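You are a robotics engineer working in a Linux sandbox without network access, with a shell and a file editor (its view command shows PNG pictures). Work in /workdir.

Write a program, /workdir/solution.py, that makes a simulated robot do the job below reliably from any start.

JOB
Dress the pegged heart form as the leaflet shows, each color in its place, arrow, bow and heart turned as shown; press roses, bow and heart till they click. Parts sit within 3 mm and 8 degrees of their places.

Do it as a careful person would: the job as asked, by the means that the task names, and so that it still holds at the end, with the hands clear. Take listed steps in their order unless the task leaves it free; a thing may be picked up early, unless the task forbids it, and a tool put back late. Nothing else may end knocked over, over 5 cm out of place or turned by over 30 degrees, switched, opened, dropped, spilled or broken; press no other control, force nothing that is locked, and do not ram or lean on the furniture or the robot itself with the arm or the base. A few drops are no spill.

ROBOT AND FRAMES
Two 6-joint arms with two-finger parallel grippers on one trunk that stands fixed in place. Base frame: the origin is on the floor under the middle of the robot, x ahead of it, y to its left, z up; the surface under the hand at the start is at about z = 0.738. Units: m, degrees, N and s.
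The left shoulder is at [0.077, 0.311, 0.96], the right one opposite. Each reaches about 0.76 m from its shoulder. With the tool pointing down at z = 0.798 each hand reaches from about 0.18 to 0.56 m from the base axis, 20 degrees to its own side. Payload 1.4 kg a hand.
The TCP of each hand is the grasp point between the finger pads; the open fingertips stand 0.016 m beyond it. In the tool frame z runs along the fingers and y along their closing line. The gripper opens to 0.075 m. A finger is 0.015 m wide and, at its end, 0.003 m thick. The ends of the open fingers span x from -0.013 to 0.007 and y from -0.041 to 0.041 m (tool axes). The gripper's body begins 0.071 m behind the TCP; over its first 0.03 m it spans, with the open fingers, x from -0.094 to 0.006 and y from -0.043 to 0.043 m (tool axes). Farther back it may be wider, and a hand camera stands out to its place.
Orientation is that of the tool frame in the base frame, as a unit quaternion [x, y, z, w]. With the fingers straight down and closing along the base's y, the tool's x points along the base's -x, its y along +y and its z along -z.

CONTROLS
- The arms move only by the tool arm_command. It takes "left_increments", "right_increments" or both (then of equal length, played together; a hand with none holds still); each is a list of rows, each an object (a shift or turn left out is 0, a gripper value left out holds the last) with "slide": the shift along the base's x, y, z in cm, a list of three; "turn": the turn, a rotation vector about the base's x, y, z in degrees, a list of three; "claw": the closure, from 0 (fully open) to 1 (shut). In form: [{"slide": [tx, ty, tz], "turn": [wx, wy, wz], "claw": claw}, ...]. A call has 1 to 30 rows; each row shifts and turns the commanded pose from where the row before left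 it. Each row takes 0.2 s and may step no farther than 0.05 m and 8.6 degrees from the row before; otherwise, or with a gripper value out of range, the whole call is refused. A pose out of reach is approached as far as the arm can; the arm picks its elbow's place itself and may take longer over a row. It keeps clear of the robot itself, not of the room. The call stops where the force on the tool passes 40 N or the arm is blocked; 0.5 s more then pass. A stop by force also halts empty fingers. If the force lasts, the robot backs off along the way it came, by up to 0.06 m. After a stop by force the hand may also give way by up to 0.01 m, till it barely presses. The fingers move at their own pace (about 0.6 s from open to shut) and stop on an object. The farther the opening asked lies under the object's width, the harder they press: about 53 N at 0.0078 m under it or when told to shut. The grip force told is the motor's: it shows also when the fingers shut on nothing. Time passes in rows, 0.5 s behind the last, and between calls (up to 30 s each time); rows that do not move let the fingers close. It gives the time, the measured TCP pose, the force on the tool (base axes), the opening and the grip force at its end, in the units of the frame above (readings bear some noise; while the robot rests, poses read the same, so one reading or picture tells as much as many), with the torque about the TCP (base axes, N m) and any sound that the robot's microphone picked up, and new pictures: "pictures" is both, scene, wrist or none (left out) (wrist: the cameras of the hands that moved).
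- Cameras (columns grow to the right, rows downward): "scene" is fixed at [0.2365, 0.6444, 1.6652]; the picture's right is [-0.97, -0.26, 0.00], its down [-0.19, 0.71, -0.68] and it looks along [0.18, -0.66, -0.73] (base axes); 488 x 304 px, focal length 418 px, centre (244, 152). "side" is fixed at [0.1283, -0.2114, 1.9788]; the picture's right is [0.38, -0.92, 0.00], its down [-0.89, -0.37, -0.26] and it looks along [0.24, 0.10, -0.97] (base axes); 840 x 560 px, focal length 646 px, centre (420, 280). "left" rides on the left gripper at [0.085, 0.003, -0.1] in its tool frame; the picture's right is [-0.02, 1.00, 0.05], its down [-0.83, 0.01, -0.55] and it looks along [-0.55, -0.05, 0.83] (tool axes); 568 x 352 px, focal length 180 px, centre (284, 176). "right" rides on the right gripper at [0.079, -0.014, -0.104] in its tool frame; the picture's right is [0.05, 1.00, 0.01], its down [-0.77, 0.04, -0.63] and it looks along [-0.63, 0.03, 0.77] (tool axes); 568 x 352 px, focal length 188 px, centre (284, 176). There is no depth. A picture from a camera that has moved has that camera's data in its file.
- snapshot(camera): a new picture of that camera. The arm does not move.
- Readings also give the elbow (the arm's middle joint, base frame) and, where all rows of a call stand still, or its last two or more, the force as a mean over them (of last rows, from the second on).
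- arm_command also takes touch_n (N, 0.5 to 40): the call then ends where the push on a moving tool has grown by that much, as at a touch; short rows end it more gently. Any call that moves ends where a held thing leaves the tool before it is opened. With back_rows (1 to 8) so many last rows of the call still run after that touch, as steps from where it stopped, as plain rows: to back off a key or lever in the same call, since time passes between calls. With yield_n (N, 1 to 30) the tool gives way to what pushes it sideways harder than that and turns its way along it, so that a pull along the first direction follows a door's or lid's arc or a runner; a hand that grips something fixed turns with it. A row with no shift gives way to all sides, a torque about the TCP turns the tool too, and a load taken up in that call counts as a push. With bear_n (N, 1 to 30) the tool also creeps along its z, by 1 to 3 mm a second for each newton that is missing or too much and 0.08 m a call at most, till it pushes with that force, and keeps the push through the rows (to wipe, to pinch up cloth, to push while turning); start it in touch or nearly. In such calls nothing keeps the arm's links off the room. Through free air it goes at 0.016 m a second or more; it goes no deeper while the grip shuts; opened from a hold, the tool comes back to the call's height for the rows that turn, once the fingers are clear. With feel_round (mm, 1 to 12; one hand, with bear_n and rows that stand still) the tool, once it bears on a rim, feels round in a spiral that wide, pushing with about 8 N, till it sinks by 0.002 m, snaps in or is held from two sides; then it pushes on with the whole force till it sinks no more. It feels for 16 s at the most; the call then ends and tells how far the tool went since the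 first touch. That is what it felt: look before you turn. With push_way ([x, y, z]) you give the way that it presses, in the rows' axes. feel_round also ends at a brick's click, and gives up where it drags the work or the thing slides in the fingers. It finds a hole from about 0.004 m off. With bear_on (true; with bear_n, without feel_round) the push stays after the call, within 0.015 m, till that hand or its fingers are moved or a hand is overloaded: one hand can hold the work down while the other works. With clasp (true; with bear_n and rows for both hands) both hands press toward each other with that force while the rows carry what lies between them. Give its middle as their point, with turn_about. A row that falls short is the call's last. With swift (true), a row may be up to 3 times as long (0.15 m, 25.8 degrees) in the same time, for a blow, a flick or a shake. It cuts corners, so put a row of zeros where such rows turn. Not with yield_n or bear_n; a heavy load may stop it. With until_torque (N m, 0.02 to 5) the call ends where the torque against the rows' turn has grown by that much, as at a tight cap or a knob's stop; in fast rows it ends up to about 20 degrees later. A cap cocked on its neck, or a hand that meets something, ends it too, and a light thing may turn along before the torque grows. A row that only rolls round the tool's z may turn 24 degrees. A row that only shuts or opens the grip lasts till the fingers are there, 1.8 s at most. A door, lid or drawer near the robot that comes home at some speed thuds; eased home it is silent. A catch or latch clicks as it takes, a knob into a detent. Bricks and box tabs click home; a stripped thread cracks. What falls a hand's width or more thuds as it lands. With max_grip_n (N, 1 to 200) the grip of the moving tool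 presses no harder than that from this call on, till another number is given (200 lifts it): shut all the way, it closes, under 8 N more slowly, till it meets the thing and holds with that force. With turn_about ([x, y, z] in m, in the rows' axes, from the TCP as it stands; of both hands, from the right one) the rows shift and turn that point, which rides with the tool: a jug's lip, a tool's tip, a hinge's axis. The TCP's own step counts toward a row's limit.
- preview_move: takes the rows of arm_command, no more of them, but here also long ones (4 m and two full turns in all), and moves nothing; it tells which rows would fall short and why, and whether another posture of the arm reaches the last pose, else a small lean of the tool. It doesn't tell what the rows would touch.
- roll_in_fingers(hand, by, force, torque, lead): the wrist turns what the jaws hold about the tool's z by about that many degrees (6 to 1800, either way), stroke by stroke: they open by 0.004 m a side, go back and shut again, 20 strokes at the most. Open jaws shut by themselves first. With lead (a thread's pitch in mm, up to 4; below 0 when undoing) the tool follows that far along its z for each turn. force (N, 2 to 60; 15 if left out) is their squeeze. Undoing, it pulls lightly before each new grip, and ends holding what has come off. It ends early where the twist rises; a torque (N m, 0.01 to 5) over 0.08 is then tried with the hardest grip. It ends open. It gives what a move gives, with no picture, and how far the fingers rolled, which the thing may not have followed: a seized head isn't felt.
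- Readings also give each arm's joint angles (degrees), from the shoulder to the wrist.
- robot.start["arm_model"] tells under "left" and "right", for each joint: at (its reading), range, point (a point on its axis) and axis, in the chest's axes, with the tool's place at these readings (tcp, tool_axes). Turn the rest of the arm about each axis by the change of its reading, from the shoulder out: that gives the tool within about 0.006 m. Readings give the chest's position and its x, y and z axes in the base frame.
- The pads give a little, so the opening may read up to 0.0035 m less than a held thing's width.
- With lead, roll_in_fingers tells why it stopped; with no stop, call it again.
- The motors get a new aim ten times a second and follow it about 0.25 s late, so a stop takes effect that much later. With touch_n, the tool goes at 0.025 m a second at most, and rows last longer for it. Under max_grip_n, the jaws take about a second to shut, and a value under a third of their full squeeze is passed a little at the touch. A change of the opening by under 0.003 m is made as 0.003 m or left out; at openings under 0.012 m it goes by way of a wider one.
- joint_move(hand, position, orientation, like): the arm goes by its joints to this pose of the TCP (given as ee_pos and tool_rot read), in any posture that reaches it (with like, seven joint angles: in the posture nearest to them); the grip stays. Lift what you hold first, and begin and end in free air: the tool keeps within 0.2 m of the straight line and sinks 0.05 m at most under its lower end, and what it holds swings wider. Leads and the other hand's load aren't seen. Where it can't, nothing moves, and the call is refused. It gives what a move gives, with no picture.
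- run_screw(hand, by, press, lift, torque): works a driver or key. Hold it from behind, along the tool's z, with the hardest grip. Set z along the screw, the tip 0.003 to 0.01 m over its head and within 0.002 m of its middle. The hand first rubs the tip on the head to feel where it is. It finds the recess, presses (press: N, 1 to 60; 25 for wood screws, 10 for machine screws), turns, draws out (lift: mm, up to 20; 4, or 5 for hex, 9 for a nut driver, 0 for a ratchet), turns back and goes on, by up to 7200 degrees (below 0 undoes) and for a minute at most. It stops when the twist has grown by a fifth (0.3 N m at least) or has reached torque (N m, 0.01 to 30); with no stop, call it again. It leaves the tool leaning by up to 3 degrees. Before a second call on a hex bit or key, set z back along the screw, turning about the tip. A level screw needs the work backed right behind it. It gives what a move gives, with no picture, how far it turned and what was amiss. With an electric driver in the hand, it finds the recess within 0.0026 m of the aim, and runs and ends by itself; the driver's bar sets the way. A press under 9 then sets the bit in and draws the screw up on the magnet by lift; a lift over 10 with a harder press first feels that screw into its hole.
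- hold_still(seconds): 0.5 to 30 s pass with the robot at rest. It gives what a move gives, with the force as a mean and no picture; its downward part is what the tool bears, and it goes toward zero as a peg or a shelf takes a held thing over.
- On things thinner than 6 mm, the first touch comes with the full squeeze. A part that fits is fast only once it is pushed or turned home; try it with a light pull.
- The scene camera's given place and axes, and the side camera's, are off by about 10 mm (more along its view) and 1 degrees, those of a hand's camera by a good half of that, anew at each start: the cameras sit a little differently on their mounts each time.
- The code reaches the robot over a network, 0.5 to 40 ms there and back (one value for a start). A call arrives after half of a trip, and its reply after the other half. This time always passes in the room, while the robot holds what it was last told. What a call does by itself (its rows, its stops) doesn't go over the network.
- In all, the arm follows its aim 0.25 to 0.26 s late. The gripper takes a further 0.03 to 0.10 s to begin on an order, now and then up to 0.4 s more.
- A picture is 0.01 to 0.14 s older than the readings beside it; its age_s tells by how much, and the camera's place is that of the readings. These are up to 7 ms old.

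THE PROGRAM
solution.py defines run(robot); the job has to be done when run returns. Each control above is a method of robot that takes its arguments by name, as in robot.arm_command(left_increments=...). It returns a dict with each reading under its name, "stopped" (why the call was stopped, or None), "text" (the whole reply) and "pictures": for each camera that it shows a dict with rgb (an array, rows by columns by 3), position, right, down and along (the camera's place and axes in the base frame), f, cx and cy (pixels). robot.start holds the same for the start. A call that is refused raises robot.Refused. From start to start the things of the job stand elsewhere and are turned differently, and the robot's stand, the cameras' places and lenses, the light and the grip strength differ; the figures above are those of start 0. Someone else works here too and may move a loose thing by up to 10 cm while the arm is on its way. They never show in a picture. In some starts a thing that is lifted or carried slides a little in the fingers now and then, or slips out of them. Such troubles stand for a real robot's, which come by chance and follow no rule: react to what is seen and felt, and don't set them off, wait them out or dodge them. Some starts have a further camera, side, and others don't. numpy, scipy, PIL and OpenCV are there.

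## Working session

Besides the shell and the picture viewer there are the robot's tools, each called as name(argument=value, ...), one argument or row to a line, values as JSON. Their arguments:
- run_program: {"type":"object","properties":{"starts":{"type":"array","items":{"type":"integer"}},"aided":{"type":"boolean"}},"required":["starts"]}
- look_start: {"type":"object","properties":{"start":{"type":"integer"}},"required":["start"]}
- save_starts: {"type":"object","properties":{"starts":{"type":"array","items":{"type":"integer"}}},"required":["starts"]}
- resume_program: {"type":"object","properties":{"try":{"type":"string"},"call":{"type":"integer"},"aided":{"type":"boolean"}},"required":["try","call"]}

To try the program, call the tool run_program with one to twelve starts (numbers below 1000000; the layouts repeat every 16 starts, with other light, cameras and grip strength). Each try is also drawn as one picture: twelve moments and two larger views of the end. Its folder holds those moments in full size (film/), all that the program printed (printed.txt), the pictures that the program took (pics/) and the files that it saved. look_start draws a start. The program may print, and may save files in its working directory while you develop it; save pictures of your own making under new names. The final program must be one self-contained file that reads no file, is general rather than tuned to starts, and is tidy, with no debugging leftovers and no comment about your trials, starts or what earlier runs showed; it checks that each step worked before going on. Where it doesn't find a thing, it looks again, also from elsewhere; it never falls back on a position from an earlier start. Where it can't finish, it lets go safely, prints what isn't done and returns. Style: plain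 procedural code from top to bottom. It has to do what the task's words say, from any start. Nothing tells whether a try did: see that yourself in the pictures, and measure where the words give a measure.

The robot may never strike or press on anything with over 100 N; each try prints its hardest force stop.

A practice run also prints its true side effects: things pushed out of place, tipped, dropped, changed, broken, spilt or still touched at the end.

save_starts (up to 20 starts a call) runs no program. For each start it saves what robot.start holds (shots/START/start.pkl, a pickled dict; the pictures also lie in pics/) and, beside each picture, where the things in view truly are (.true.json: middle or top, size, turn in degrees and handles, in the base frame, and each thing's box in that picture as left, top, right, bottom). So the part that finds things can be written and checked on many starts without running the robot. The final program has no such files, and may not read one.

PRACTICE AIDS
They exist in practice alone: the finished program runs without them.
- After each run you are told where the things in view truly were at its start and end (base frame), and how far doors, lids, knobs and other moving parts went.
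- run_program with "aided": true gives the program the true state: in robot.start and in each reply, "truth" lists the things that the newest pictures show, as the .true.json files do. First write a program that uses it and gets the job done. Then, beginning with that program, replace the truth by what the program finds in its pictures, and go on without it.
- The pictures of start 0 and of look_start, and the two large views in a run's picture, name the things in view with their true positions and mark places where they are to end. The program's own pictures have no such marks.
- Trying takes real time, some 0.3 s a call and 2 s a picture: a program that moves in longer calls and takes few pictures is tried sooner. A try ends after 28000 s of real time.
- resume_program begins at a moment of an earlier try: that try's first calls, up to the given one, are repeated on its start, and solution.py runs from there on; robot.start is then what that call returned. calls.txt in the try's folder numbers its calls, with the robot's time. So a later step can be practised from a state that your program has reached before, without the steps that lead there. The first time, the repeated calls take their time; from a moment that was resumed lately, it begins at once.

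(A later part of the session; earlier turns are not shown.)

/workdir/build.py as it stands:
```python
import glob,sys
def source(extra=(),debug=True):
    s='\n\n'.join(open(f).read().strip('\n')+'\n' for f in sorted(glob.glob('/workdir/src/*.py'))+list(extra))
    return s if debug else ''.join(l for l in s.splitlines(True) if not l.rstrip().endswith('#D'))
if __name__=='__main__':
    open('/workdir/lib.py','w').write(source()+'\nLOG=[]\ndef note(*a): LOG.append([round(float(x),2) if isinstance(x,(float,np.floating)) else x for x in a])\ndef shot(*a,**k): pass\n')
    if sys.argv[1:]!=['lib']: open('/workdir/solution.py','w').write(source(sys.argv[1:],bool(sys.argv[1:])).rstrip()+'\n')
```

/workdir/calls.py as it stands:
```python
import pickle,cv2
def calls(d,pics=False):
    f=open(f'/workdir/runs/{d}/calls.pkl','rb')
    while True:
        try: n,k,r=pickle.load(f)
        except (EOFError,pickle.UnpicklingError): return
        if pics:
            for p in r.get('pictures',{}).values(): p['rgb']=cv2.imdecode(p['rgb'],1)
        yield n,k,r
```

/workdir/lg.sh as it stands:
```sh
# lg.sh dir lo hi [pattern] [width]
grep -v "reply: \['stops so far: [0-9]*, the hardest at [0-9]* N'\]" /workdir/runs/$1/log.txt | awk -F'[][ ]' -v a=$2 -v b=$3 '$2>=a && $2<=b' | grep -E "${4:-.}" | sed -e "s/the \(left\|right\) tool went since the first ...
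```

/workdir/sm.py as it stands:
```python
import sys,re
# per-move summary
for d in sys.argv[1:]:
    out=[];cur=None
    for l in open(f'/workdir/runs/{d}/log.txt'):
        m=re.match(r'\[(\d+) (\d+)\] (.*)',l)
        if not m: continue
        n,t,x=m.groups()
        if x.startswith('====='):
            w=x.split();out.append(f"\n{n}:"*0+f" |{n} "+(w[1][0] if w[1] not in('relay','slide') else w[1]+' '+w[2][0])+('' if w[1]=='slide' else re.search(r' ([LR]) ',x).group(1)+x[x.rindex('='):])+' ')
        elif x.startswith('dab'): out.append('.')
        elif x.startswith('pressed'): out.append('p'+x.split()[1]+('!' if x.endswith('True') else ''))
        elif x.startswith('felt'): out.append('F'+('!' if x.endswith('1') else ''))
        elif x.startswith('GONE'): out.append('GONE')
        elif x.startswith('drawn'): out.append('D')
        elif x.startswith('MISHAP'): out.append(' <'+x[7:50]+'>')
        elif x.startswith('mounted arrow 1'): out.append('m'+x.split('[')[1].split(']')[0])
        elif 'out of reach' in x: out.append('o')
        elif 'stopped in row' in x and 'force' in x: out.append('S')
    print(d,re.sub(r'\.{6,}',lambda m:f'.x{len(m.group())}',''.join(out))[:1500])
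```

View /workdir/v/m.png

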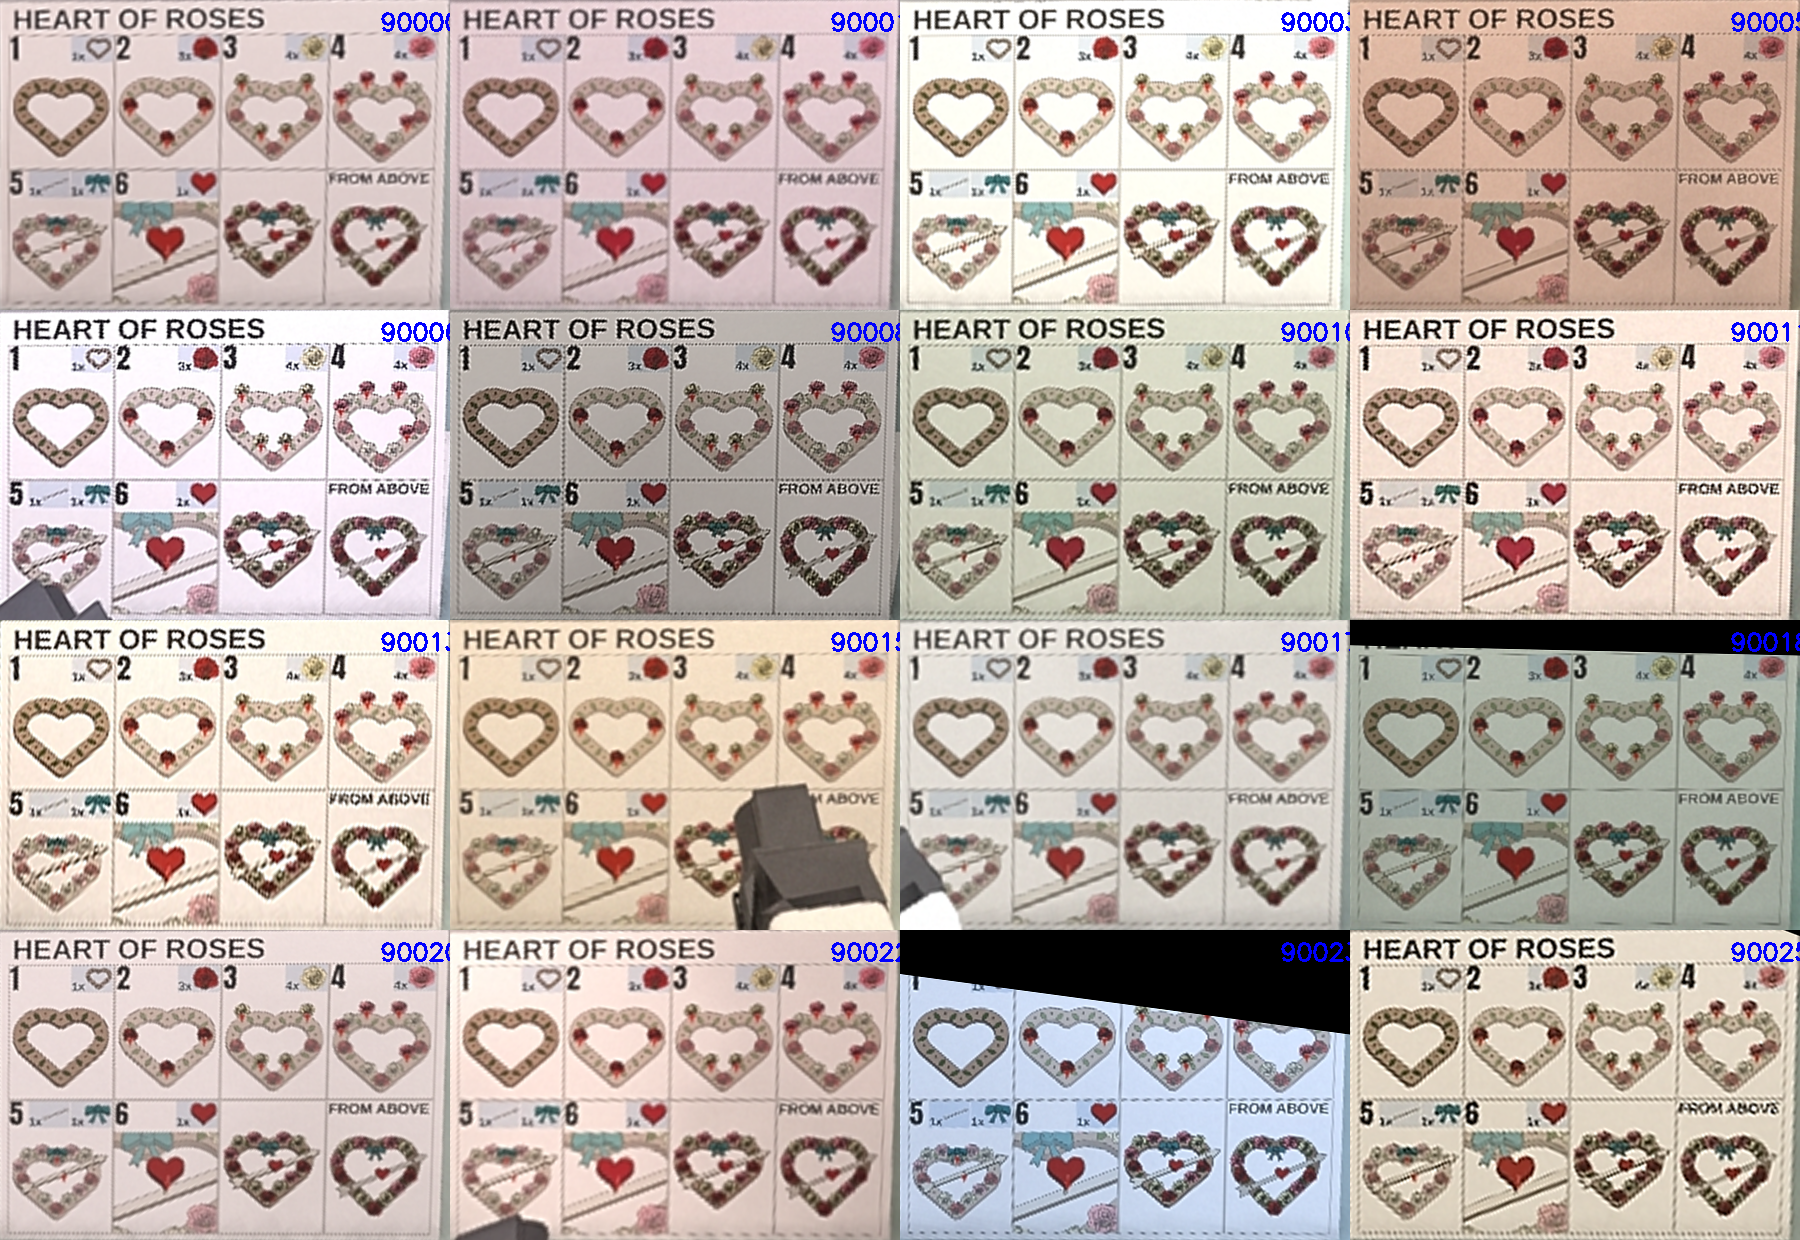

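```bash
cd /workdir && python3 build.py dev.py && python3 -c "import ast;ast.parse(open('solution.py').read())" && rm -rf src_v5 && cp -r src src_v5; df -h . | tail -1
```

```text
/dev/vda        252G  9.8G   72G  12% /
```

run_program(
  starts=[160,162,164,165,167,168],
)

```text
start 160: the program ran to its end; ended at 789 s after 392 calls; force stops 0; side effects: none; picture: runs/029_start160/film.png
truly, at the start (base frame, m): pegged heart form middle [0.439, -0.225, 0.761], turned -104.0 degrees; cupid arrow middle [0.414, -0.603, 0.757], turned -45.0 degrees; pop-on rose middle [0.673, 0.02, 0.757], turned -16.0 degrees; pop-on rose middle [0.517, 0.12, 0.765], turned 49.0 degrees; pop-on rose middle [0.466, 0.075, 0.765], turned -39.0 degrees; pop-on rose middle [0.307, -0.019, 0.765], turned 101.0 degrees; pop-on rose middle [0.58, 0.139, 0.765], turned 92.0 degrees; pop-on rose middle [0.509, 0.004, 0.765], turned 112.0 degrees; pop-on rose middle [0.447, 0.154, 0.765], turned -172.0 degrees; pop-on rose middle [0.367, 0.056, 0.765], turned -142.0 degrees; pop-on rose middle [0.469, 0.23, 0.757], turned -117.0 degrees; pop-on rose middle [0.568, -0.017, 0.765], turned -125.0 degrees; pop-on rose middle [0.376, 0.142, 0.765], turned -144.0 degrees; ribbon bow middle [0.468, -0.448, 0.755], turned -119.0 degrees; pop-on heart middle [0.368, -0.436, 0.754], turned 29.0 degrees; wreath project board middle [0.436, -0.214, 0.743], turned -99.0 degrees
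truly, at the end (base frame, m): pegged heart form middle [0.438, -0.226, 0.761], turned -104.0 degrees; cupid arrow middle [0.438, -0.251, 0.776], turned -80.0 degrees; pop-on rose middle [0.326, -0.197, 0.784], turned -61.0 degrees; pop-on rose middle [0.467, -0.115, 0.784], turned 33.0 degrees; pop-on rose middle [0.411, -0.337, 0.784], turned -114.0 degrees; pop-on rose middle [0.51, -0.346, 0.784], turned 69.0 degrees; pop-on rose middle [0.354, -0.244, 0.784], turned 48.0 degrees; pop-on rose middle [0.559, -0.154, 0.784], turned 110.0 degrees; pop-on rose middle [0.373, -0.169, 0.784], turned 166.0 degrees; pop-on rose middle [0.538, -0.301, 0.784], turned -143.0 degrees; pop-on rose middle [0.52, -0.117, 0.784], turned -148.0 degrees; pop-on rose middle [0.382, -0.291, 0.784], turned -179.0 degrees; pop-on rose middle [0.562, -0.207, 0.784], turned -112.0 degrees; ribbon bow middle [0.516, -0.247, 0.774], turned -105.0 degrees; pop-on heart middle [0.441, -0.255, 0.784], turned -80.0 degrees; wreath project board middle [0.436, -0.214, 0.743], turned -99.0 degrees
The form is dressed.

start 162: the program ran to its end; ended at 843 s after 420 calls; force stops 0; side effects: none; picture: runs/029_start162/film.png
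truly, at the start (base frame, m): pegged heart form middle [0.451, -0.314, 0.763], turned -99.0 degrees; cupid arrow middle [0.409, -0.663, 0.758], turned -176.0 degrees; pop-on rose middle [0.422, -0.034, 0.767], turned -70.0 degrees; pop-on rose middle [0.553, 0.107, 0.758], turned 170.0 degrees; pop-on rose middle [0.377, 0.088, 0.767], turned -112.0 degrees; pop-on rose middle [0.374, 0.012, 0.767], turned -35.0 degrees; pop-on rose middle [0.637, 0.082, 0.758], turned -11.0 degrees; pop-on rose middle [0.644, 0.034, 0.767], turned -63.0 degrees; pop-on rose middle [0.502, 0.036, 0.767], turned -155.0 degrees; pop-on rose middle [0.34, -0.094, 0.767], turned 65.0 degrees; pop-on rose middle [0.568, -0.038, 0.767], turned 137.0 degrees; pop-on rose middle [0.433, 0.038, 0.767], turned 146.0 degrees; pop-on rose middle [0.506, -0.083, 0.767], turned 133.0 degrees; ribbon bow middle [0.484, -0.543, 0.756], turned -117.0 degrees; pop-on heart middle [0.36, -0.495, 0.755], turned -82.0 degrees; wreath project board middle [0.445, -0.308, 0.743], turned -97.0 degrees
truly, at the end (base frame, m): pegged heart form middle [0.45, -0.314, 0.763], turned -99.0 degrees; cupid arrow middle [0.453, -0.34, 0.778], turned -74.0 degrees; pop-on rose middle [0.468, -0.197, 0.787], turned -99.0 degrees; pop-on rose middle [0.331, -0.296, 0.787], turned 140.0 degrees; pop-on rose middle [0.433, -0.432, 0.787], turned 176.0 degrees; pop-on rose middle [0.536, -0.432, 0.787], turned -63.0 degrees; pop-on rose middle [0.364, -0.342, 0.787], turned -97.0 degrees; pop-on rose middle [0.376, -0.262, 0.787], turned -89.0 degrees; pop-on rose middle [0.567, -0.227, 0.787], turned 160.0 degrees; pop-on rose middle [0.398, -0.387, 0.787], turned -25.0 degrees; pop-on rose middle [0.524,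 -0.193, 0.787], turned 92.0 degrees; pop-on rose middle [0.576, -0.282, 0.787], turned 43.0 degrees; pop-on rose middle [0.561, -0.382, 0.787], turned 150.0 degrees; ribbon bow middle [0.532, -0.328, 0.776], turned -100.0 degrees; pop-on heart middle [0.456, -0.343, 0.787], turned -75.0 degrees; wreath project board middle [0.445, -0.308, 0.743], turned -97.0 degrees
The form is dressed.

start 164: the program ran to its end; ended at 1141 s after 549 calls; force stops 0; side effects: none; picture: runs/029_start164/film.png
truly, at the start (base frame, m): pegged heart form middle [0.383, -0.168, 0.759], turned -99.0 degrees; cupid arrow middle [0.306, -0.48, 0.754], turned 177.0 degrees; pop-on rose middle [0.298, 0.181, 0.763], turned -164.0 degrees; pop-on rose middle [0.311, 0.098, 0.763], turned -157.0 degrees; pop-on rose middle [0.606, 0.081, 0.754], turned 179.0 degrees; pop-on rose middle [0.295, 0.032, 0.763], turned -16.0 degrees; pop-on rose middle [0.536, 0.125, 0.763], turned -146.0 degrees; pop-on rose middle [0.358, 0.008, 0.763], turned -175.0 degrees; pop-on rose middle [0.384, 0.089, 0.763], turned -85.0 degrees; pop-on rose middle [0.516, 0.059, 0.763], turned 162.0 degrees; pop-on rose middle [0.476, 0.11, 0.763], turned 87.0 degrees; pop-on rose middle [0.583, 0.196, 0.754], turned -26.0 degrees; pop-on rose middle [0.431, 0.026, 0.763], turned 90.0 degrees; ribbon bow middle [0.478, -0.625, 0.744], turned -32.0 degrees; pop-on heart middle [0.257, -0.421, 0.752], turned -30.0 degrees; wreath project board middle [0.365, -0.172, 0.74], turned -100.0 degrees
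truly, at the end (base frame, m): pegged heart form middle [0.383, -0.169, 0.759], turned -99.0 degrees; cupid arrow middle [0.385, -0.193, 0.773], turned -74.0 degrees; pop-on rose middle [0.401, -0.059, 0.781], turned 148.0 degrees; pop-on rose middle [0.367, -0.279, 0.781], turned 112.0 degrees; pop-on rose middle [0.271, -0.152, 0.781], turned 132.0 degrees; pop-on rose middle [0.493, -0.088, 0.781], turned -105.0 degrees; pop-on rose middle [0.314, -0.12, 0.781], turned 93.0 degrees; pop-on rose middle [0.303, -0.195, 0.781], turned 169.0 degrees; pop-on rose middle [0.464, -0.279, 0.781], turned -117.0 degrees; pop-on rose middle [0.502, -0.139, 0.781], turned -154.0 degrees; pop-on rose middle [0.334, -0.238, 0.781], turned 57.0 degrees; pop-on rose middle [0.452, -0.055, 0.781], turned -41.0 degrees; pop-on rose middle [0.487, -0.233, 0.781], turned 105.0 degrees; ribbon bow middle [0.461, -0.182, 0.771], turned -99.0 degrees; pop-on heart middle [0.388, -0.196, 0.782], turned -75.0 degrees; wreath project board middle [0.365, -0.173, 0.74], turned -100.0 degrees
Trying again: the arrow does not go home
The form is dressed.

start 165: the program ran to its end; ended at 844 s after 420 calls; force stops 0; side effects: none; picture: runs/029_start165/film.png
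truly, at the start (base frame, m): pegged heart form middle [0.467, -0.125, 0.762], turned -91.0 degrees; cupid arrow middle [0.568, -0.507, 0.758], turned -151.0 degrees; pop-on rose middle [0.373, 0.176, 0.766], turned -155.0 degrees; pop-on rose middle [0.626, 0.074, 0.766], turned 64.0 degrees; pop-on rose middle [0.581, 0.243, 0.766], turned -132.0 degrees; pop-on rose middle [0.437, 0.073, 0.766], turned 70.0 degrees; pop-on rose middle [0.611, 0.195, 0.766], turned 30.0 degrees; pop-on rose middle [0.503, 0.146, 0.766], turned -11.0 degrees; pop-on rose middle [0.387, 0.288, 0.757], turned -132.0 degrees; pop-on rose middle [0.361, 0.091, 0.766], turned -58.0 degrees; pop-on rose middle [0.656, 0.289, 0.757], turned 81.0 degrees; pop-on rose middle [0.462, 0.204, 0.766], turned 44.0 degrees; pop-on rose middle [0.326, 0.208, 0.766], turned 156.0 degrees; ribbon bow middle [0.568, -0.348, 0.756], turned -107.0 degrees; pop-on heart middle [0.472, -0.325, 0.755], turned 176.0 degrees; wreath project board middle [0.488, -0.122, 0.743], turned -87.0 degrees
truly, at the end (base frame, m): pegged heart form middle [0.464, -0.123, 0.762], turned -91.0 degrees; cupid arrow middle [0.47, -0.149, 0.777], turned -67.0 degrees; pop-on rose middle [0.462, -0.239, 0.786], turned 102.0 degrees; pop-on rose middle [0.347, -0.121, 0.786], turned 15.0 degrees; pop-on rose middle [0.468, -0.008, 0.786], turned -101.0 degrees; pop-on rose middle [0.562, -0.227, 0.786], turned 71.0 degrees; pop-on rose middle [0.385, -0.161, 0.786], turned -1.0 degrees; pop-on rose middle [0.567, -0.025, 0.786], turned -12.0 degrees; pop-on rose middle [0.387, -0.082, 0.786], turned 106.0 degrees; pop-on rose middle [0.58, -0.176, 0.786], turned -57.0 degrees; pop-on rose middle [0.521, 0.003,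 0.786], turned 64.0 degrees; pop-on rose middle [0.423, -0.201, 0.786], turned 12.0 degrees; pop-on rose middle [0.582, -0.077, 0.786], turned 172.0 degrees; ribbon bow middle [0.545, -0.127, 0.775], turned -92.0 degrees; pop-on heart middle [0.474, -0.152, 0.786], turned -67.0 degrees
The form is dressed.

start 167: the program ran to its end; ended at 878 s after 436 calls; force stops 0; side effects: none; picture: runs/029_start167/film.png
truly, at the start (base frame, m): pegged heart form middle [0.48, -0.227, 0.761], turned -83.0 degrees; cupid arrow middle [0.471, -0.582, 0.757], turned -5.0 degrees; pop-on rose middle [0.343, 0.171, 0.765], turned -114.0 degrees; pop-on rose middle [0.654, 0.119, 0.757], turned -166.0 degrees; pop-on rose middle [0.426, 0.192, 0.757], turned -21.0 degrees; pop-on rose middle [0.502, 0.07, 0.765], turned 113.0 degrees; pop-on rose middle [0.316, 0.077, 0.765], turned 44.0 degrees; pop-on rose middle [0.594, 0.045, 0.765], turned 114.0 degrees; pop-on rose middle [0.445, 0.055, 0.765], turned 51.0 degrees; pop-on rose middle [0.567, 0.154, 0.765], turned 91.0 degrees; pop-on rose middle [0.519, 0.208, 0.757], turned -87.0 degrees; pop-on rose middle [0.482, 0.125, 0.765], turned 77.0 degrees; pop-on rose middle [0.505, 0.005, 0.765], turned -48.0 degrees; ribbon bow middle [0.541, -0.439, 0.757], turned -110.0 degrees; pop-on heart middle [0.363, -0.632, 0.745], turned 13.0 degrees; wreath project board middle [0.473, -0.216, 0.742], turned -90.0 degrees
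truly, at the end (base frame, m): pegged heart form middle [0.478, -0.226, 0.761], turned -83.0 degrees; cupid arrow middle [0.488, -0.25, 0.777], turned -59.0 degrees; pop-on rose middle [0.493, -0.346, 0.786], turned 170.0 degrees; pop-on rose middle [0.356, -0.24, 0.786], turned 134.0 degrees; pop-on rose middle [0.465, -0.106, 0.786], turned -34.0 degrees; pop-on rose middle [0.402, -0.276, 0.786], turned 7.0 degrees; pop-on rose middle [0.595, -0.318, 0.786], turned 0.0 degrees; pop-on rose middle [0.392, -0.195, 0.786], turned 40.0 degrees; pop-on rose middle [0.57, -0.109, 0.786], turned 20.0 degrees; pop-on rose middle [0.447, -0.312, 0.786], turned 16.0 degrees; pop-on rose middle [0.519, -0.087, 0.786], turned -83.0 degrees; pop-on rose middle [0.594, -0.161, 0.786], turned -13.0 degrees; pop-on rose middle [0.606, -0.263, 0.786], turned -31.0 degrees; ribbon bow middle [0.562, -0.215, 0.777], turned -83.0 degrees; pop-on heart middle [0.492, -0.253, 0.786], turned -60.0 degrees; wreath project board middle [0.473, -0.216, 0.742], turned -90.0 degrees
The form is dressed.

start 168: the program ran to its end; ended at 1200 s after 576 calls; force stops 0; side effects: none; picture: runs/029_start168/film.png
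truly, at the start (base frame, m): pegged heart form middle [0.491, 0.018, 0.767], turned -46.0 degrees; cupid arrow middle [0.651, -0.314, 0.763], turned 42.0 degrees; pop-on rose middle [0.325, 0.244, 0.771], turned 23.0 degrees; pop-on rose middle [0.586, 0.499, 0.762], turned 129.0 degrees; pop-on rose middle [0.191, 0.282, 0.771], turned -170.0 degrees; pop-on rose middle [0.24, 0.217, 0.771], turned -21.0 degrees; pop-on rose middle [0.308, 0.17, 0.771], turned -161.0 degrees; pop-on rose middle [0.267, 0.12, 0.771], turned -36.0 degrees; pop-on rose middle [0.437, 0.274, 0.771], turned 74.0 degrees; pop-on rose middle [0.332, 0.32, 0.771], turned -150.0 degrees; pop-on rose middle [0.322, 0.433, 0.762], turned -146.0 degrees; pop-on rose middle [0.496, 0.413, 0.762], turned -56.0 degrees; pop-on rose middle [0.255, 0.331, 0.771], turned -20.0 degrees; ribbon bow middle [0.661, -0.145, 0.761], turned -80.0 degrees; pop-on heart middle [0.473, -0.213, 0.76], turned -28.0 degrees; wreath project board middle [0.483, 0.021, 0.748], turned -60.0 degrees
truly, at the end (base frame, m): pegged heart form middle [0.491, 0.017, 0.767], turned -47.0 degrees; cupid arrow middle [0.513, 0.003, 0.783], turned -23.0 degrees; pop-on rose middle [0.573, -0.072, 0.792], turned -23.0 degrees; pop-on rose middle [0.41, 0.106, 0.792], turned 52.0 degrees; pop-on rose middle [0.401, -0.066, 0.792], turned 151.0 degrees; pop-on rose middle [0.403, -0.009, 0.792], turned -19.0 degrees; pop-on rose middle [0.639, 0.01, 0.792], turned 169.0 degrees; pop-on rose middle [0.458, -0.069, 0.792], turned -112.0 degrees; pop-on rose middle [0.497, 0.165, 0.792], turned 74.0 degrees; pop-on rose middle [0.516, -0.071, 0.792], turned 143.0 degrees; pop-on rose middle [0.546, 0.137, 0.792], turned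 167.0 degrees; pop-on rose middle [0.616, 0.062, 0.792], turned -120.0 degrees; pop-on rose middle [0.442, 0.152, 0.792], turned 87.0 degrees; ribbon bow middle [0.554, 0.076, 0.781], turned -47.0 degrees; pop-on heart middle [0.518, 0.003, 0.792], turned -24.0 degrees
Trying again: the fingers did not close on the bow
The form is dressed.
```

```bash
cd /workdir && ls runs/029_start160/film | head -20; cat m.py; python3 sm.py 029_start164 029_start168 | cut -c1-170
```

```text
00_0s.png
01_25s.png
02_65s.png
03_90s.png
04_124s.png
05_186s.png
06_237s.png
07_337s.png
08_418s.png
09_526s.png
10_721s.png
11_789s.png
import sys,numpy as np,cv2
from PIL import Image
def mont(ims,cols,out,scale=1.0):
    ims=[np.array(Image.open(i).convert('RGB')) if isinstance(i,str) else i for i in ims]
    ims=[np.dstack([i]*3) if i.ndim==2 else i for i in ims]
    if scale!=1: ims=[cv2.resize(i,None,fx=scale,fy=scale,interpolation=cv2.INTER_CUBIC if scale>1 else cv2.INTER_AREA) for i in ims]
    h=max(i.shape[0] for i in ims);w=max(i.shape[1] for i in ims)
    rows=(len(ims)+cols-1)//cols
    o=np.zeros((rows*h,cols*w,3),np.uint8)
    for k,i in enumerate(ims): o[k//cols*h:k//cols*h+i.shape[0],k%cols*w:k%cols*w+i.shape[1]]=i
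    Image.fromarray(o).save(out)
if __name__=='__main__':
    mont(sys.argv[3:],int(sys.argv[1]),'/workdir/v/m.png',float(sys.argv[2]))
029_start164  |90 rR=1.1 .p19! |108 rR=0.9 .p12! |128 rL=2.5 .....p19! |151 cR=1.1 .p12! |169 cR=1.4 ...p12! |193 cL=1.0 ...p19! |216 cL=1.8 ....p12! |242 pR=1.3 .p19! |2
029_start168  |90 rR=1.3 .....p12! |121 rL=1.5 .p12! |142 relay rL=4.2 [37.24 18.84] 0.0 o |157 rL=1.0 .p19! |177 cR=3.8  |200 cL=0.6 .p12! |220 cR=0.6 ..p12! |242 cL=3.0
```

View /workdir/runs/029_start164/film.png

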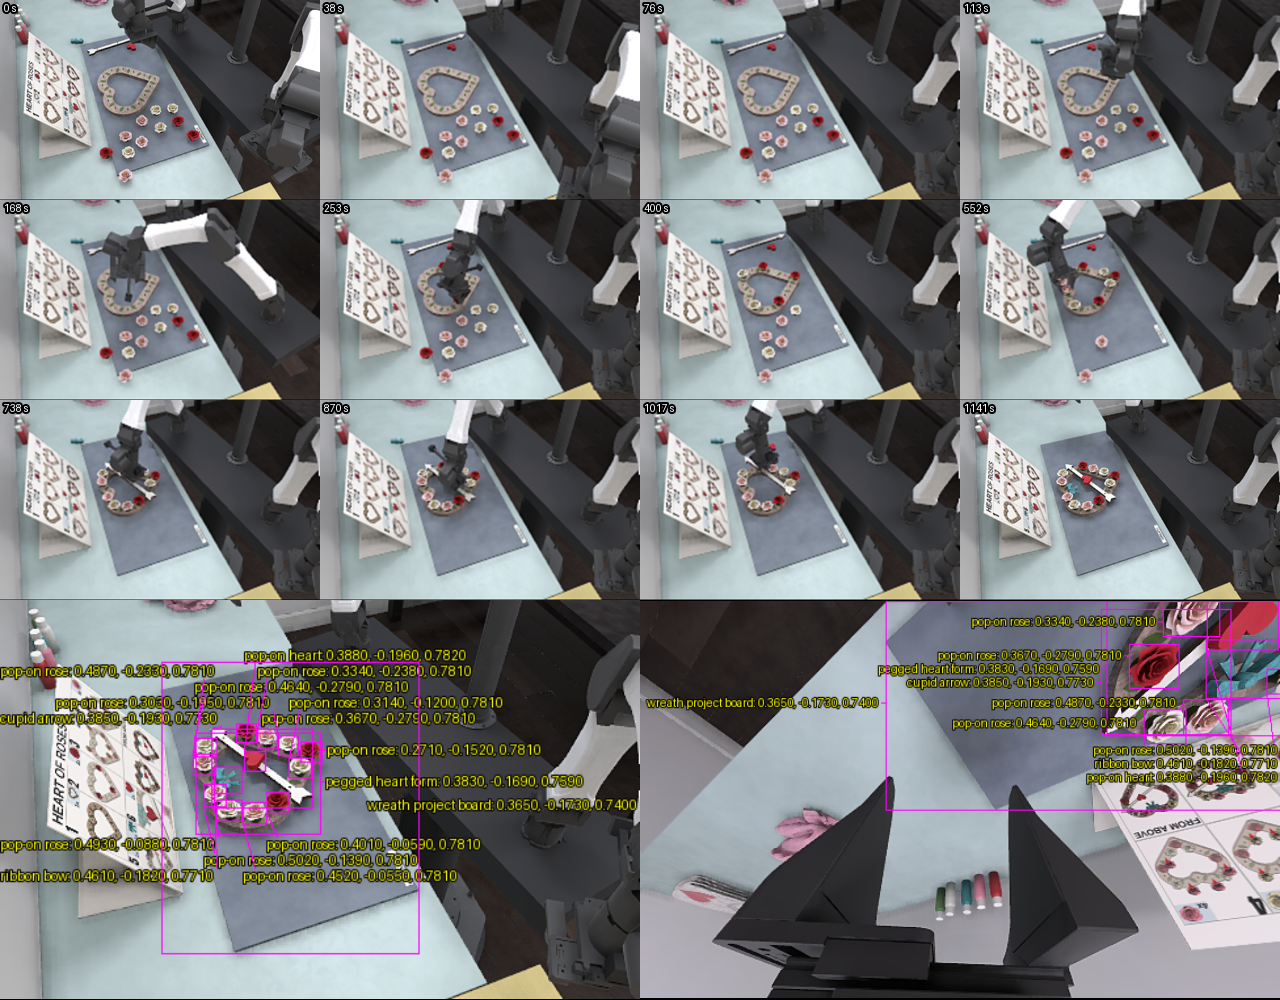

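```bash
cd /workdir && python3 sm.py 029_start16{0,2,4,5,7,8}; grep -n "arrow" runs/029_start164/log.txt | cut -c1-140
```

```text
029_start160  |90 rR=1.2 .p12! |110 rL=1.6 .p12! |128 rL=6.6  |128 relay rL=3.7 [39.6  -4.49] 0.0  |142 rR=1.3 ..p19! |162 cR=0.9 .p12! |178 cR=1.7 .p19! |196 cL=2.1 .p19! |216 cR=2.1 .p19! |238 pR=1.2 .p12! |258 pR=2.1 .p12! |275 pR=2.3 .p12! |292 pL=3.6 .p12! |317 aR=0.7 Fm2.37 |340 bR=3.9 .p12! |360 hR=0.9 .p12!
029_start162  |91 rR=0.7 .p12! |112 rR=0.7 .p12! |132 rL=4.6 .p12! |153 cR=0.9 ..p19! |174 cR=1.3 ...p12! |192 relay cL=2.5 [41.82 -5.86] 0.0 D |208 cR=0.9 ...p19! |228 cL=7.0  |228 relay cL=1.6 [43.44 -4.3 ] 0.0  |243 cR=0.7 .p19! |265 pR=1.3 .p12! |281 pR=1.7 .p19! |300 pR=0.8 ..p12! |318 pR=1.5 .p12! |341 aR=2.1 Fm2.76 |363 bR=4.5 ..p19! |389 hR=0.7 .p12!
029_start164  |90 rR=1.1 .p19! |108 rR=0.9 .p12! |128 rL=2.5 .....p19! |151 cR=1.1 .p12! |169 cR=1.4 ...p12! |193 cL=1.0 ...p19! |216 cL=1.8 ....p12! |242 pR=1.3 .p19! |264 pR=2.5 .p12! |282 pL=1.8 .p12! |303 pL=2.0 .p12! |325 aR=1.1 FFFFFFF <the arrow does not go home> |483 aR=2.4 Fm0.34 |504 bR=5.1 .p12! |520 hR=1.1 .p19!
029_start165  |91 rR=2.9 ...p19! |116 rL=1.4 .p12! |139 rL=2.2 .p12! |157 cR=1.0 .p12! |180 cL=1.8 .x6p12! |207 cL=1.1 .p12! |224 cL=2.0 .p12! |243 pR=1.4 .p12! |268 pR=3.0 .p12! |289 pL=3.0 .x10p12! |321 pL=2.3 .p12! |340 aR=2.3 Fm1.52 |368 bR=4.7 .p12! |387 hR=2.1 .p19!
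029_start167  |90 rR=0.7 .p12! |113 rL=1.8 .p12! |137 rL=4.0 ...p12! |163 cR=0.8 .p19! |183 cR=1.1 ..p12! |203 cR=2.1 .p19! |223 cL=3.6 .p12! |241 pR=1.7 .p12! |262 pR=2.7 .p19! |282 pR=8.4  |282 relay pL=1.2 [45.59  7.6 ] 0.0 GONE |300 pR=1.6 .p19! |317 pL=2.9 .. |341 aR=0.6 FFm2.11 |368 bR=4.9 .....p12! |395 hR=2.2 ..p12!
029_start168  |90 rR=1.3 .....p12! |121 rL=1.5 .p12! |142 relay rL=4.2 [37.24 18.84] 0.0 o |157 rL=1.0 .p19! |177 cR=3.8  |200 cL=0.6 .p12! |220 cR=0.6 ..p12! |242 cL=3.0 ....p19! |266 pL=3.1 .p19! |285 pL=1.2 GONE |302 pL=1.3 GONE |321 pL=1.3 .p12! |341 pR=1.2 .p12! |366 pL=2.8 .p12! |385 aR=1.8 Fm3.01 |411 bR=34.9  |411 relay bR=14.0 [30.22 14.05] 0.0  <the fingers did not close on the bow>o |477 bR=38.3  |477 relay bR=20.5 [31.79 11.98] 0.0  |491 bL=3.9 .p12! |510 hR=1.3 .x16F..p12!
1:[90 168] found arrow [ 30.93 -48.49  74.4 ] 177 0 0.7587
232:[325 643] ===== arrow [ 30.93 -48.49] R tilt-5>-5 roll33>84 w15 x23 bank0 =1.1
311:[415 872] MISHAP the arrow does not go home
327:[483 989] found arrow [ 31.28 -48.51  74.4 ] 177 0 0.7839
330:[483 989] ===== arrow [ 31.28 -48.51] R tilt5>5 roll37>92 w15 x42 bank0 =2.4
349:[504 1049] mounted arrow 1 [0.34] 0.9634
395:[547 1134] mounted arrow 4 [1.06 1.24 2.48 1.89] 0.6506
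```

```bash
cd /workdir && ./lg.sh 029_start164 325 504 'sight|grip|form|before|lowered|felt|LOWERED|steered' 125; ./lg.sh 029_start168 411 425 . 130; ./lg.sh 029_start168 477 492 . 130 | grep -v "found\|mounted"
```

```text
[329 654] sight [-3.59 2.1 -0.25] 0.8666 [-1.29 1.27 1.97 -0.33] 0.9965
[330 656] sight [0.44 0.44 0.13] 0.917 [ 0.26 0.45 -0.01 0.17] 0.9967
[331 658] sight [0.13 0.45 0.07] 0.8439 [ 0.2 0.23 -0.38 0.01] 0.9778
[332 659] steered 1 [0. 0.79 0. 0.1 0.19 0.08]
[333 661] grip [-1.76 -0.21 -0.76] 0.8398 [-2.88 -0.34 -0.27 -0. 0.05 -0.06] 1.0 slide 8.6951 0.0138 
[336 670] grip [-1.69 0.31 -0.73] 0.8366 [-0.52 -0. -0.06 -0. -0.24 -0.11] 1.0 slide 1.3452 0.0138 
[336 670] form [-0.32 -2.89 -0.02 -0.13 -0.02 -0.41] 0.7876
[337 672] grip [-0.71 0.28 -0.3 ] 0.8862 [-1.35 -0.05 0.27 -0. -0.23 -0.16] 1.0 slide 4.1449 0.0138 
[337 672] form [-0.19 1.88 1.19 -0.19 -0.11 0.18] 0.85
[337 672] before [-3.66 -2.91 5.56 0.25 0.93 -0.09]
[344 681] steered 7 [0. 0.34 0. 0.47 0.48 0.34]
[345 683] lowered [-2.58 -1.13 -5.05] 0.0112 [-2.7 -1.1 5.1]
[346 700] felt [ 1.44 -1.11 -1. ] 0
[348 701] grip [1.41 0.22 0.6 ] 0.8763 [-1.5 -0.08 0.7 0. 0.13 -0.13] 1.0 slide 5.5119 0.0138 
[348 701] form [-0.04 -1.15 0.44 -0.38 -0.12 -0.05] 0.8502
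[348 701] LOWERED 0 [ 1.42 -1.59 9.36 0.15 2.28 -0.24] [-0.8 1. 3.7]
[349 703] grip [ 1.6 -0.02 0.66] 0.8835 [-1.05 0.01 1.36 0. -0.04 -0. ] 1.0 slide 4.3577 0.0138 
[349 703] form [ 0.07 0.36 0.59 -0.13 0.05 0.08] 0.8507
[349 703] before [-2.34 -3.24 7.21 -0.35 0.64 -0.18]
[357 714] steered 7 [0. 0.26 0. 0.92 1.19 0.47]
[358 715] lowered [-3.15 -1.41 -6.25] 0.0128 [-1.5 -0.5 6. ]
[359 732] felt [ 0.32 0.2 -1.63] 0
[361 733] grip [ 1.92 -0.25 0.72] 0.8236 [-1.14 -0.02 -0.68 0. -1.88 -0.02] 0.9588 slide 1.7885 0.0138 
[361 733] form [ 0.04 -0.31 0.54 -0.12 0.01 -0.14] 0.8341
[361 733] LOWERED 1 [ 1.15 -1.87 7.3 -1.21 1.29 -0.25] [-0.6 0.6 4. ]
[362 735] grip [ 1.95 -0.17 0.73] 0.8753 [ 0.35 0.06 1.24 -0. -0.99 0.04] 1.0 slide 2.7397 0.0138 
[362 735] form [ 0.12 -0.96 0.82 -0.29 0.06 -0.08] 0.8066
[362 735] before [-2.11 -0.89 7.66 0.78 0.57 0. ]
[370 746] steered 7 [0. 0.56 0. 3.19 0.53 0.28]
[371 747] lowered [-3.85 -1.82 -7.6 ] 0.0135 [-1.7 -0.2 4.7]
[372 764] felt [ 0.67 0.03 -1.53] 0
[374 766] grip [ 2.34 -0.07 0.81] 0.8666 [ 0.53 -0.03 0.39 -0. -1.49 -0.05] 1.0 slide 3.7058 0.0138 
[374 766] form [-0.09 0.73 0.72 -0.04 0.16 0.12] 0.8102
[374 766] LOWERED 2 [-1.04 -1.03 7.96 -1.11 1.84 -0.11] [-0.5 1.3 3.3]
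[375 767] grip [ 0.66 -0.68 0.24] 0.8906 [ 0.26 -0. 1.2 -0. -0.81 -0.01] 1.0 slide 2.434 0.0138 
[375 767] form [ 0.26 -0.64 0.89 -0.33 -0.05 -0.08] 0.765
[375 767] before [-2.9 -1.27 7.78 0.8 0.7 0.11]
[383 778] steered 7 [0. 0.56 0. 3.5 0.48 0.6 ]
[384 780] lowered [-3.99 -2.15 -7.15] 0.0134 [-2.3 -1.1 5.6]
[385 796] felt [-0.22 0.31 -1.7 ] 0
[387 798] grip [ 0.69 -0.86 0.22] 0.8895 [-0.74 -0.02 -0.43 0. -1.62 -0.03] 1.0 slide 1.844 0.0138 
[387 798] form [-0.45 0.64 0.69 0.01 0.18 0.12] 0.808
[387 798] LOWERED 3 [-0.15 -1.65 7.47 -1.35 1.36 -0.28] [-0.9 0.3 3.2]
[388 800] grip [ 0.7 -0.68 0.23] 0.907 [ 0.3 0.04 0.95 -0. -0.89 0.02] 1.0 slide 2.4348 0.0138 
[388 800] form [-0.26 -0.87 0.85 -0.35 0.16 -0.06] 0.7907
[388 800] before [-2.52 0.11 7.6 0.78 0.64 -0.04]
[392 805] steered 4 [0. 0.65 0. 0.09 0.21 0.03]
[393 807] lowered [-3.65 -2.59 -7.94] 0.0137 [-2.6 -1.5 5.1]
[394 824] felt [ 0.06 0.16 -1.65] 0
[396 825] grip [ 0.82 -0.49 0.23] 0.7916 [ 0.71 0.01 -0.5 0. -2.23 -0.1 ] 1.0 slide 6.3821 0.0138 
[396 825] form [ 0.33 1.05 0.75 0.02 0.16 -0.02] 0.7857
[396 825] LOWERED 4 [-1.28 -2.85 6.96 -1.78 1.24 -0.2 ] [-1. 1. 3.1]
[397 827] grip [ 0.78 -0.66 0.23] 0.837 [ 0.34 -0. 1.1 -0. -1.01 -0.01] 1.0 slide 2.8837 0.0138 
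[397 827] form [-0.14 -0.29 1.18 -0.26 0.24 0.02] 0.8075
[397 827] before [-0.89 0.98 7.66 0.96 0.38 -0.03]
[403 835] steered 6 [0. 0.68 0. 0.91 0.24 0.11]
[404 836] lowered [-3.73 -4.1 -8.53] 0.0138 [-2.5 0. 4.1]
[405 846] felt [ 2.25 -3.79 -9.61] 0
[407 848] grip [ 0.7 -0.65 0.19] 0.8074 [ 0.57 0. 0.45 -0. -1.62 -0.02] 1.0 slide 3.8391 0.0139 
[407 848] form [ 0.25 0.01 1.33 -0.13 0.08 -0.02] 0.7727
[407 848] LOWERED 5 [ 1.03 -5.97 -1.38 -0.53 0.07 0.07] [-0.6 0.7 2.9]
[408 850] grip [ 0.84 -0.34 0.23] 0.8098 [ 0.23 -0.01 0.69 -0. -0.68 -0. ] 1.0 slide 1.9587 0.0139 
[408 850] form [-0.54 -0.15 0.87 -0.27 0.15 0.16] 0.7952
[408 850] before [ 1.78 -2.09 9.62 0.62 -0.04 -0.27]
[411 854] steered 3 [0. 0.12 0. 0.41 0.08 0.14]
[412 856] lowered [-2.84 -4.34 -6.31] 0.0123 [-1.6 0.1 5. ]
[413 870] felt [ 1.79 -5.24 -9.55] 0
[415 872] grip [ 0.71 -0.3 0.17] 0.6995 [ 0.58 0.04 -0.39 -0. -1.84 -0.06] 1.0 slide 5.0491 0.0139 
[415 872] form [ 0.22 -0.4 1.43 -0.07 0.21 -0.08] 0.7992
[415 872] LOWERED 6 [ 1.36 -5.72 -1.79 -1.32 0.92 0.05] [-1.5 2.3 3.1]
[418 881] grip [ 1.03 -0.38 0.25] 0.6748 [ 0.17 0.01 0.12 -0. -0.48 0.01] 1.0 slide 1.1121 0.0139 
[423 889] sight [ 4.82 -0.95 0.18] 0.8159 [ 3.9 -1.04 -0.56 0.02] 0.9594
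[483 989] form again 0.2948 [ -1.87 2.04 -762.82 0. 0. 0. ]
[485 1000] sight [-0.7 0.01 -0.07] 0.9322 [-0.18 0.1 1.12 -0.07] 0.9381
[486 1002] sight [-0.46 -0. -0.22] 0.9219 [-0.14 0.1 0.18 -0.06] 0.9406
[487 1004] sight [0.28 0.41 0.27] 0.8436 [0.3 0.56 0.43 0.14] 0.9381
[489 1006] steered 2 [0. 0.67 0. 0.46 0.19 0.23]
[490 1008] grip [-1.58 -0.96 -1.07] 0.9647 [-1.03 -0.78 -0.81 0. 0.29 -0.2 ] 0.9799 slide 3.0613 0.0138 
[493 1017] grip [0.21 0.29 0.14] 0.8753 [ 0.05 -0.03 -0.25 -0. -0.14 -0.11] 0.9275 slide 0.3909 0.0138 
[493 1017] form [ 1.49 -1.18 0.29 -0.28 -0.35 -0.11] 0.8554
[494 1019] grip [0.35 0.02 0.23] 0.9702 [ 0.14 -0.05 -0.09 0. -0.09 -0.13] 0.9896 slide 0.5435 0.0138 
[494 1019] form [-0.74 1.39 0.94 -0.15 -0.18 0.03] 0.7747
[494 1019] before [-2.61 -1.91 6.84 -0.2 0.51 -0.2 ]
[498 1024] steered 4 [0. 0.32 0. 0.16 0.59 0.23]
[499 1026] lowered [ -4.7 -1.26 -12.43] 0.0128 [-0.3 -0.6 0.2]
[500 1044] felt [ 1. -0.27 -5.74] 0
[502 1045] grip [0.46 0.58 0.31] 1.047 [ 0.08 -0.2 1.32 -0. -0.21 -0.26] 0.9948 slide 1.3614 0.0138 
[502 1045] form [-0.28 -0.94 -0.29 -0.2 -0.14 -0.04] 0.733
[502 1045] LOWERED 0 [-0.43 0.08 -1.36 -0.52 2.28 0.11] [-0.5 0.8 4.1]
[411 841] mounted arrow 1 [3.01] 0.9339
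[411 841] ===== bow [ 66.22 -15.54] R tilt23>23 roll-84>-74 w21 x1 bank20 =34.9
[411 841] ===== relay bow [ 66.22 -15.54] R tilt45>45 roll51>2 w20 x25 bank0 =14.0 [30.22 14.05] 0.0
[413 863] sight [ 4.98 -1.6 0.02] 0.3606 [21.16 8.63 -2.9 0.6 ] 0.7439
[414 865] sight [ 2.92 -1.8 -0.89] 0.5561 [ 5.36 0.41 -0.4 0.4 ] 0.8
[415 868] sight [ 1.32 -0.83 -1.06] 0.4198 [ 5.85 6.46 -2.4 0.17] 0.7299
[415 868] down [-36.35 -10.42 3.71 1.41 2.17 -0.26]
[423 879] steered 7 [0. 0.11 0. 2.12 1. 0.25]
[424 880] width 0.0 0.0203
[424 880] MISHAP the fingers did not close on the bow
[477 967] form again 0.268 [ -0.94 2.12 -776.48 0. 0. 0. ]
[477 967] ===== bow [ 69.47 -12.09] R tilt37>37 roll60>83 w21 x-1 bank-20 =38.3
[477 967] ===== relay bow [ 69.47 -12.09] R tilt38>38 roll44>19 w20 x24 bank-15 =20.5 [31.79 11.98] 0.0
[479 992] sight [6.08 0.61 0.57] 0.5389 [11.43 8.41 -3.27 -0.5 ] 0.8249
[480 994] sight [ 3.33 -2.92 -1.12] 0.8262 [ 3.22 -2.45 -0.49 -0.18] 0.8115
[481 996] sight [-0.8 0.03 -0.95] 0.6191 [-0.81 0.31 0.07 1.07] 0.7266
[481 996] down [-1.57 0.7 -0.14 0.04 0.36 -1.14]
[482 998] steered 1 [0. 0.39 0. 0.32 0.02 0.6 ]
[483 999] grip [ 0.33 -0.68 0.47] 0.3739 [ 0.17 -3.08 1.14 0. -0.41 -8.31] 0.6282 slide 5.8588 0.0177 
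[486 1007] grip [-0.28 0.16 -0.44] 0.2201 [-1.3 2.2 1.04 0. -0.84 3.9 ] 0.2803 slide 3.5904 0.018 
[489 1012] set down [-0.61 0.46 4.38 1.04 -0.38 3.92] [ 0. -0.1 2.1]
[491 1015] sight [2.62 5.35 0.87] 0.7092 [ 3.56 4.26 1.57 -3.43] 0.7989
[491 1015] ===== bow [32.15 12.41] L tilt30>30 roll-43>-22 w21 x-0 bank-0 =3.9
```

```bash
cd /workdir && rm -f v/m.png && cat q16.py && python3 q16.py 029_start164 337 348 374 407 494 502
```

```text
import sys
from calls import *
from m import mont
d=sys.argv[1];want=[int(x) for x in sys.argv[2:]];ims=[]
for i,(n,k,r) in enumerate(calls(d)):
    if i in want:
        for p in r['pictures'].values():
            im=cv2.imdecode(p['rgb'],1)[::-1,::-1].copy();cv2.putText(im,str(i),(5,20),0,.6,(255,255,0));ims.append(im)
    if i>max(want): break
mont(ims,min(3,len(ims)),'v/m.png')
```

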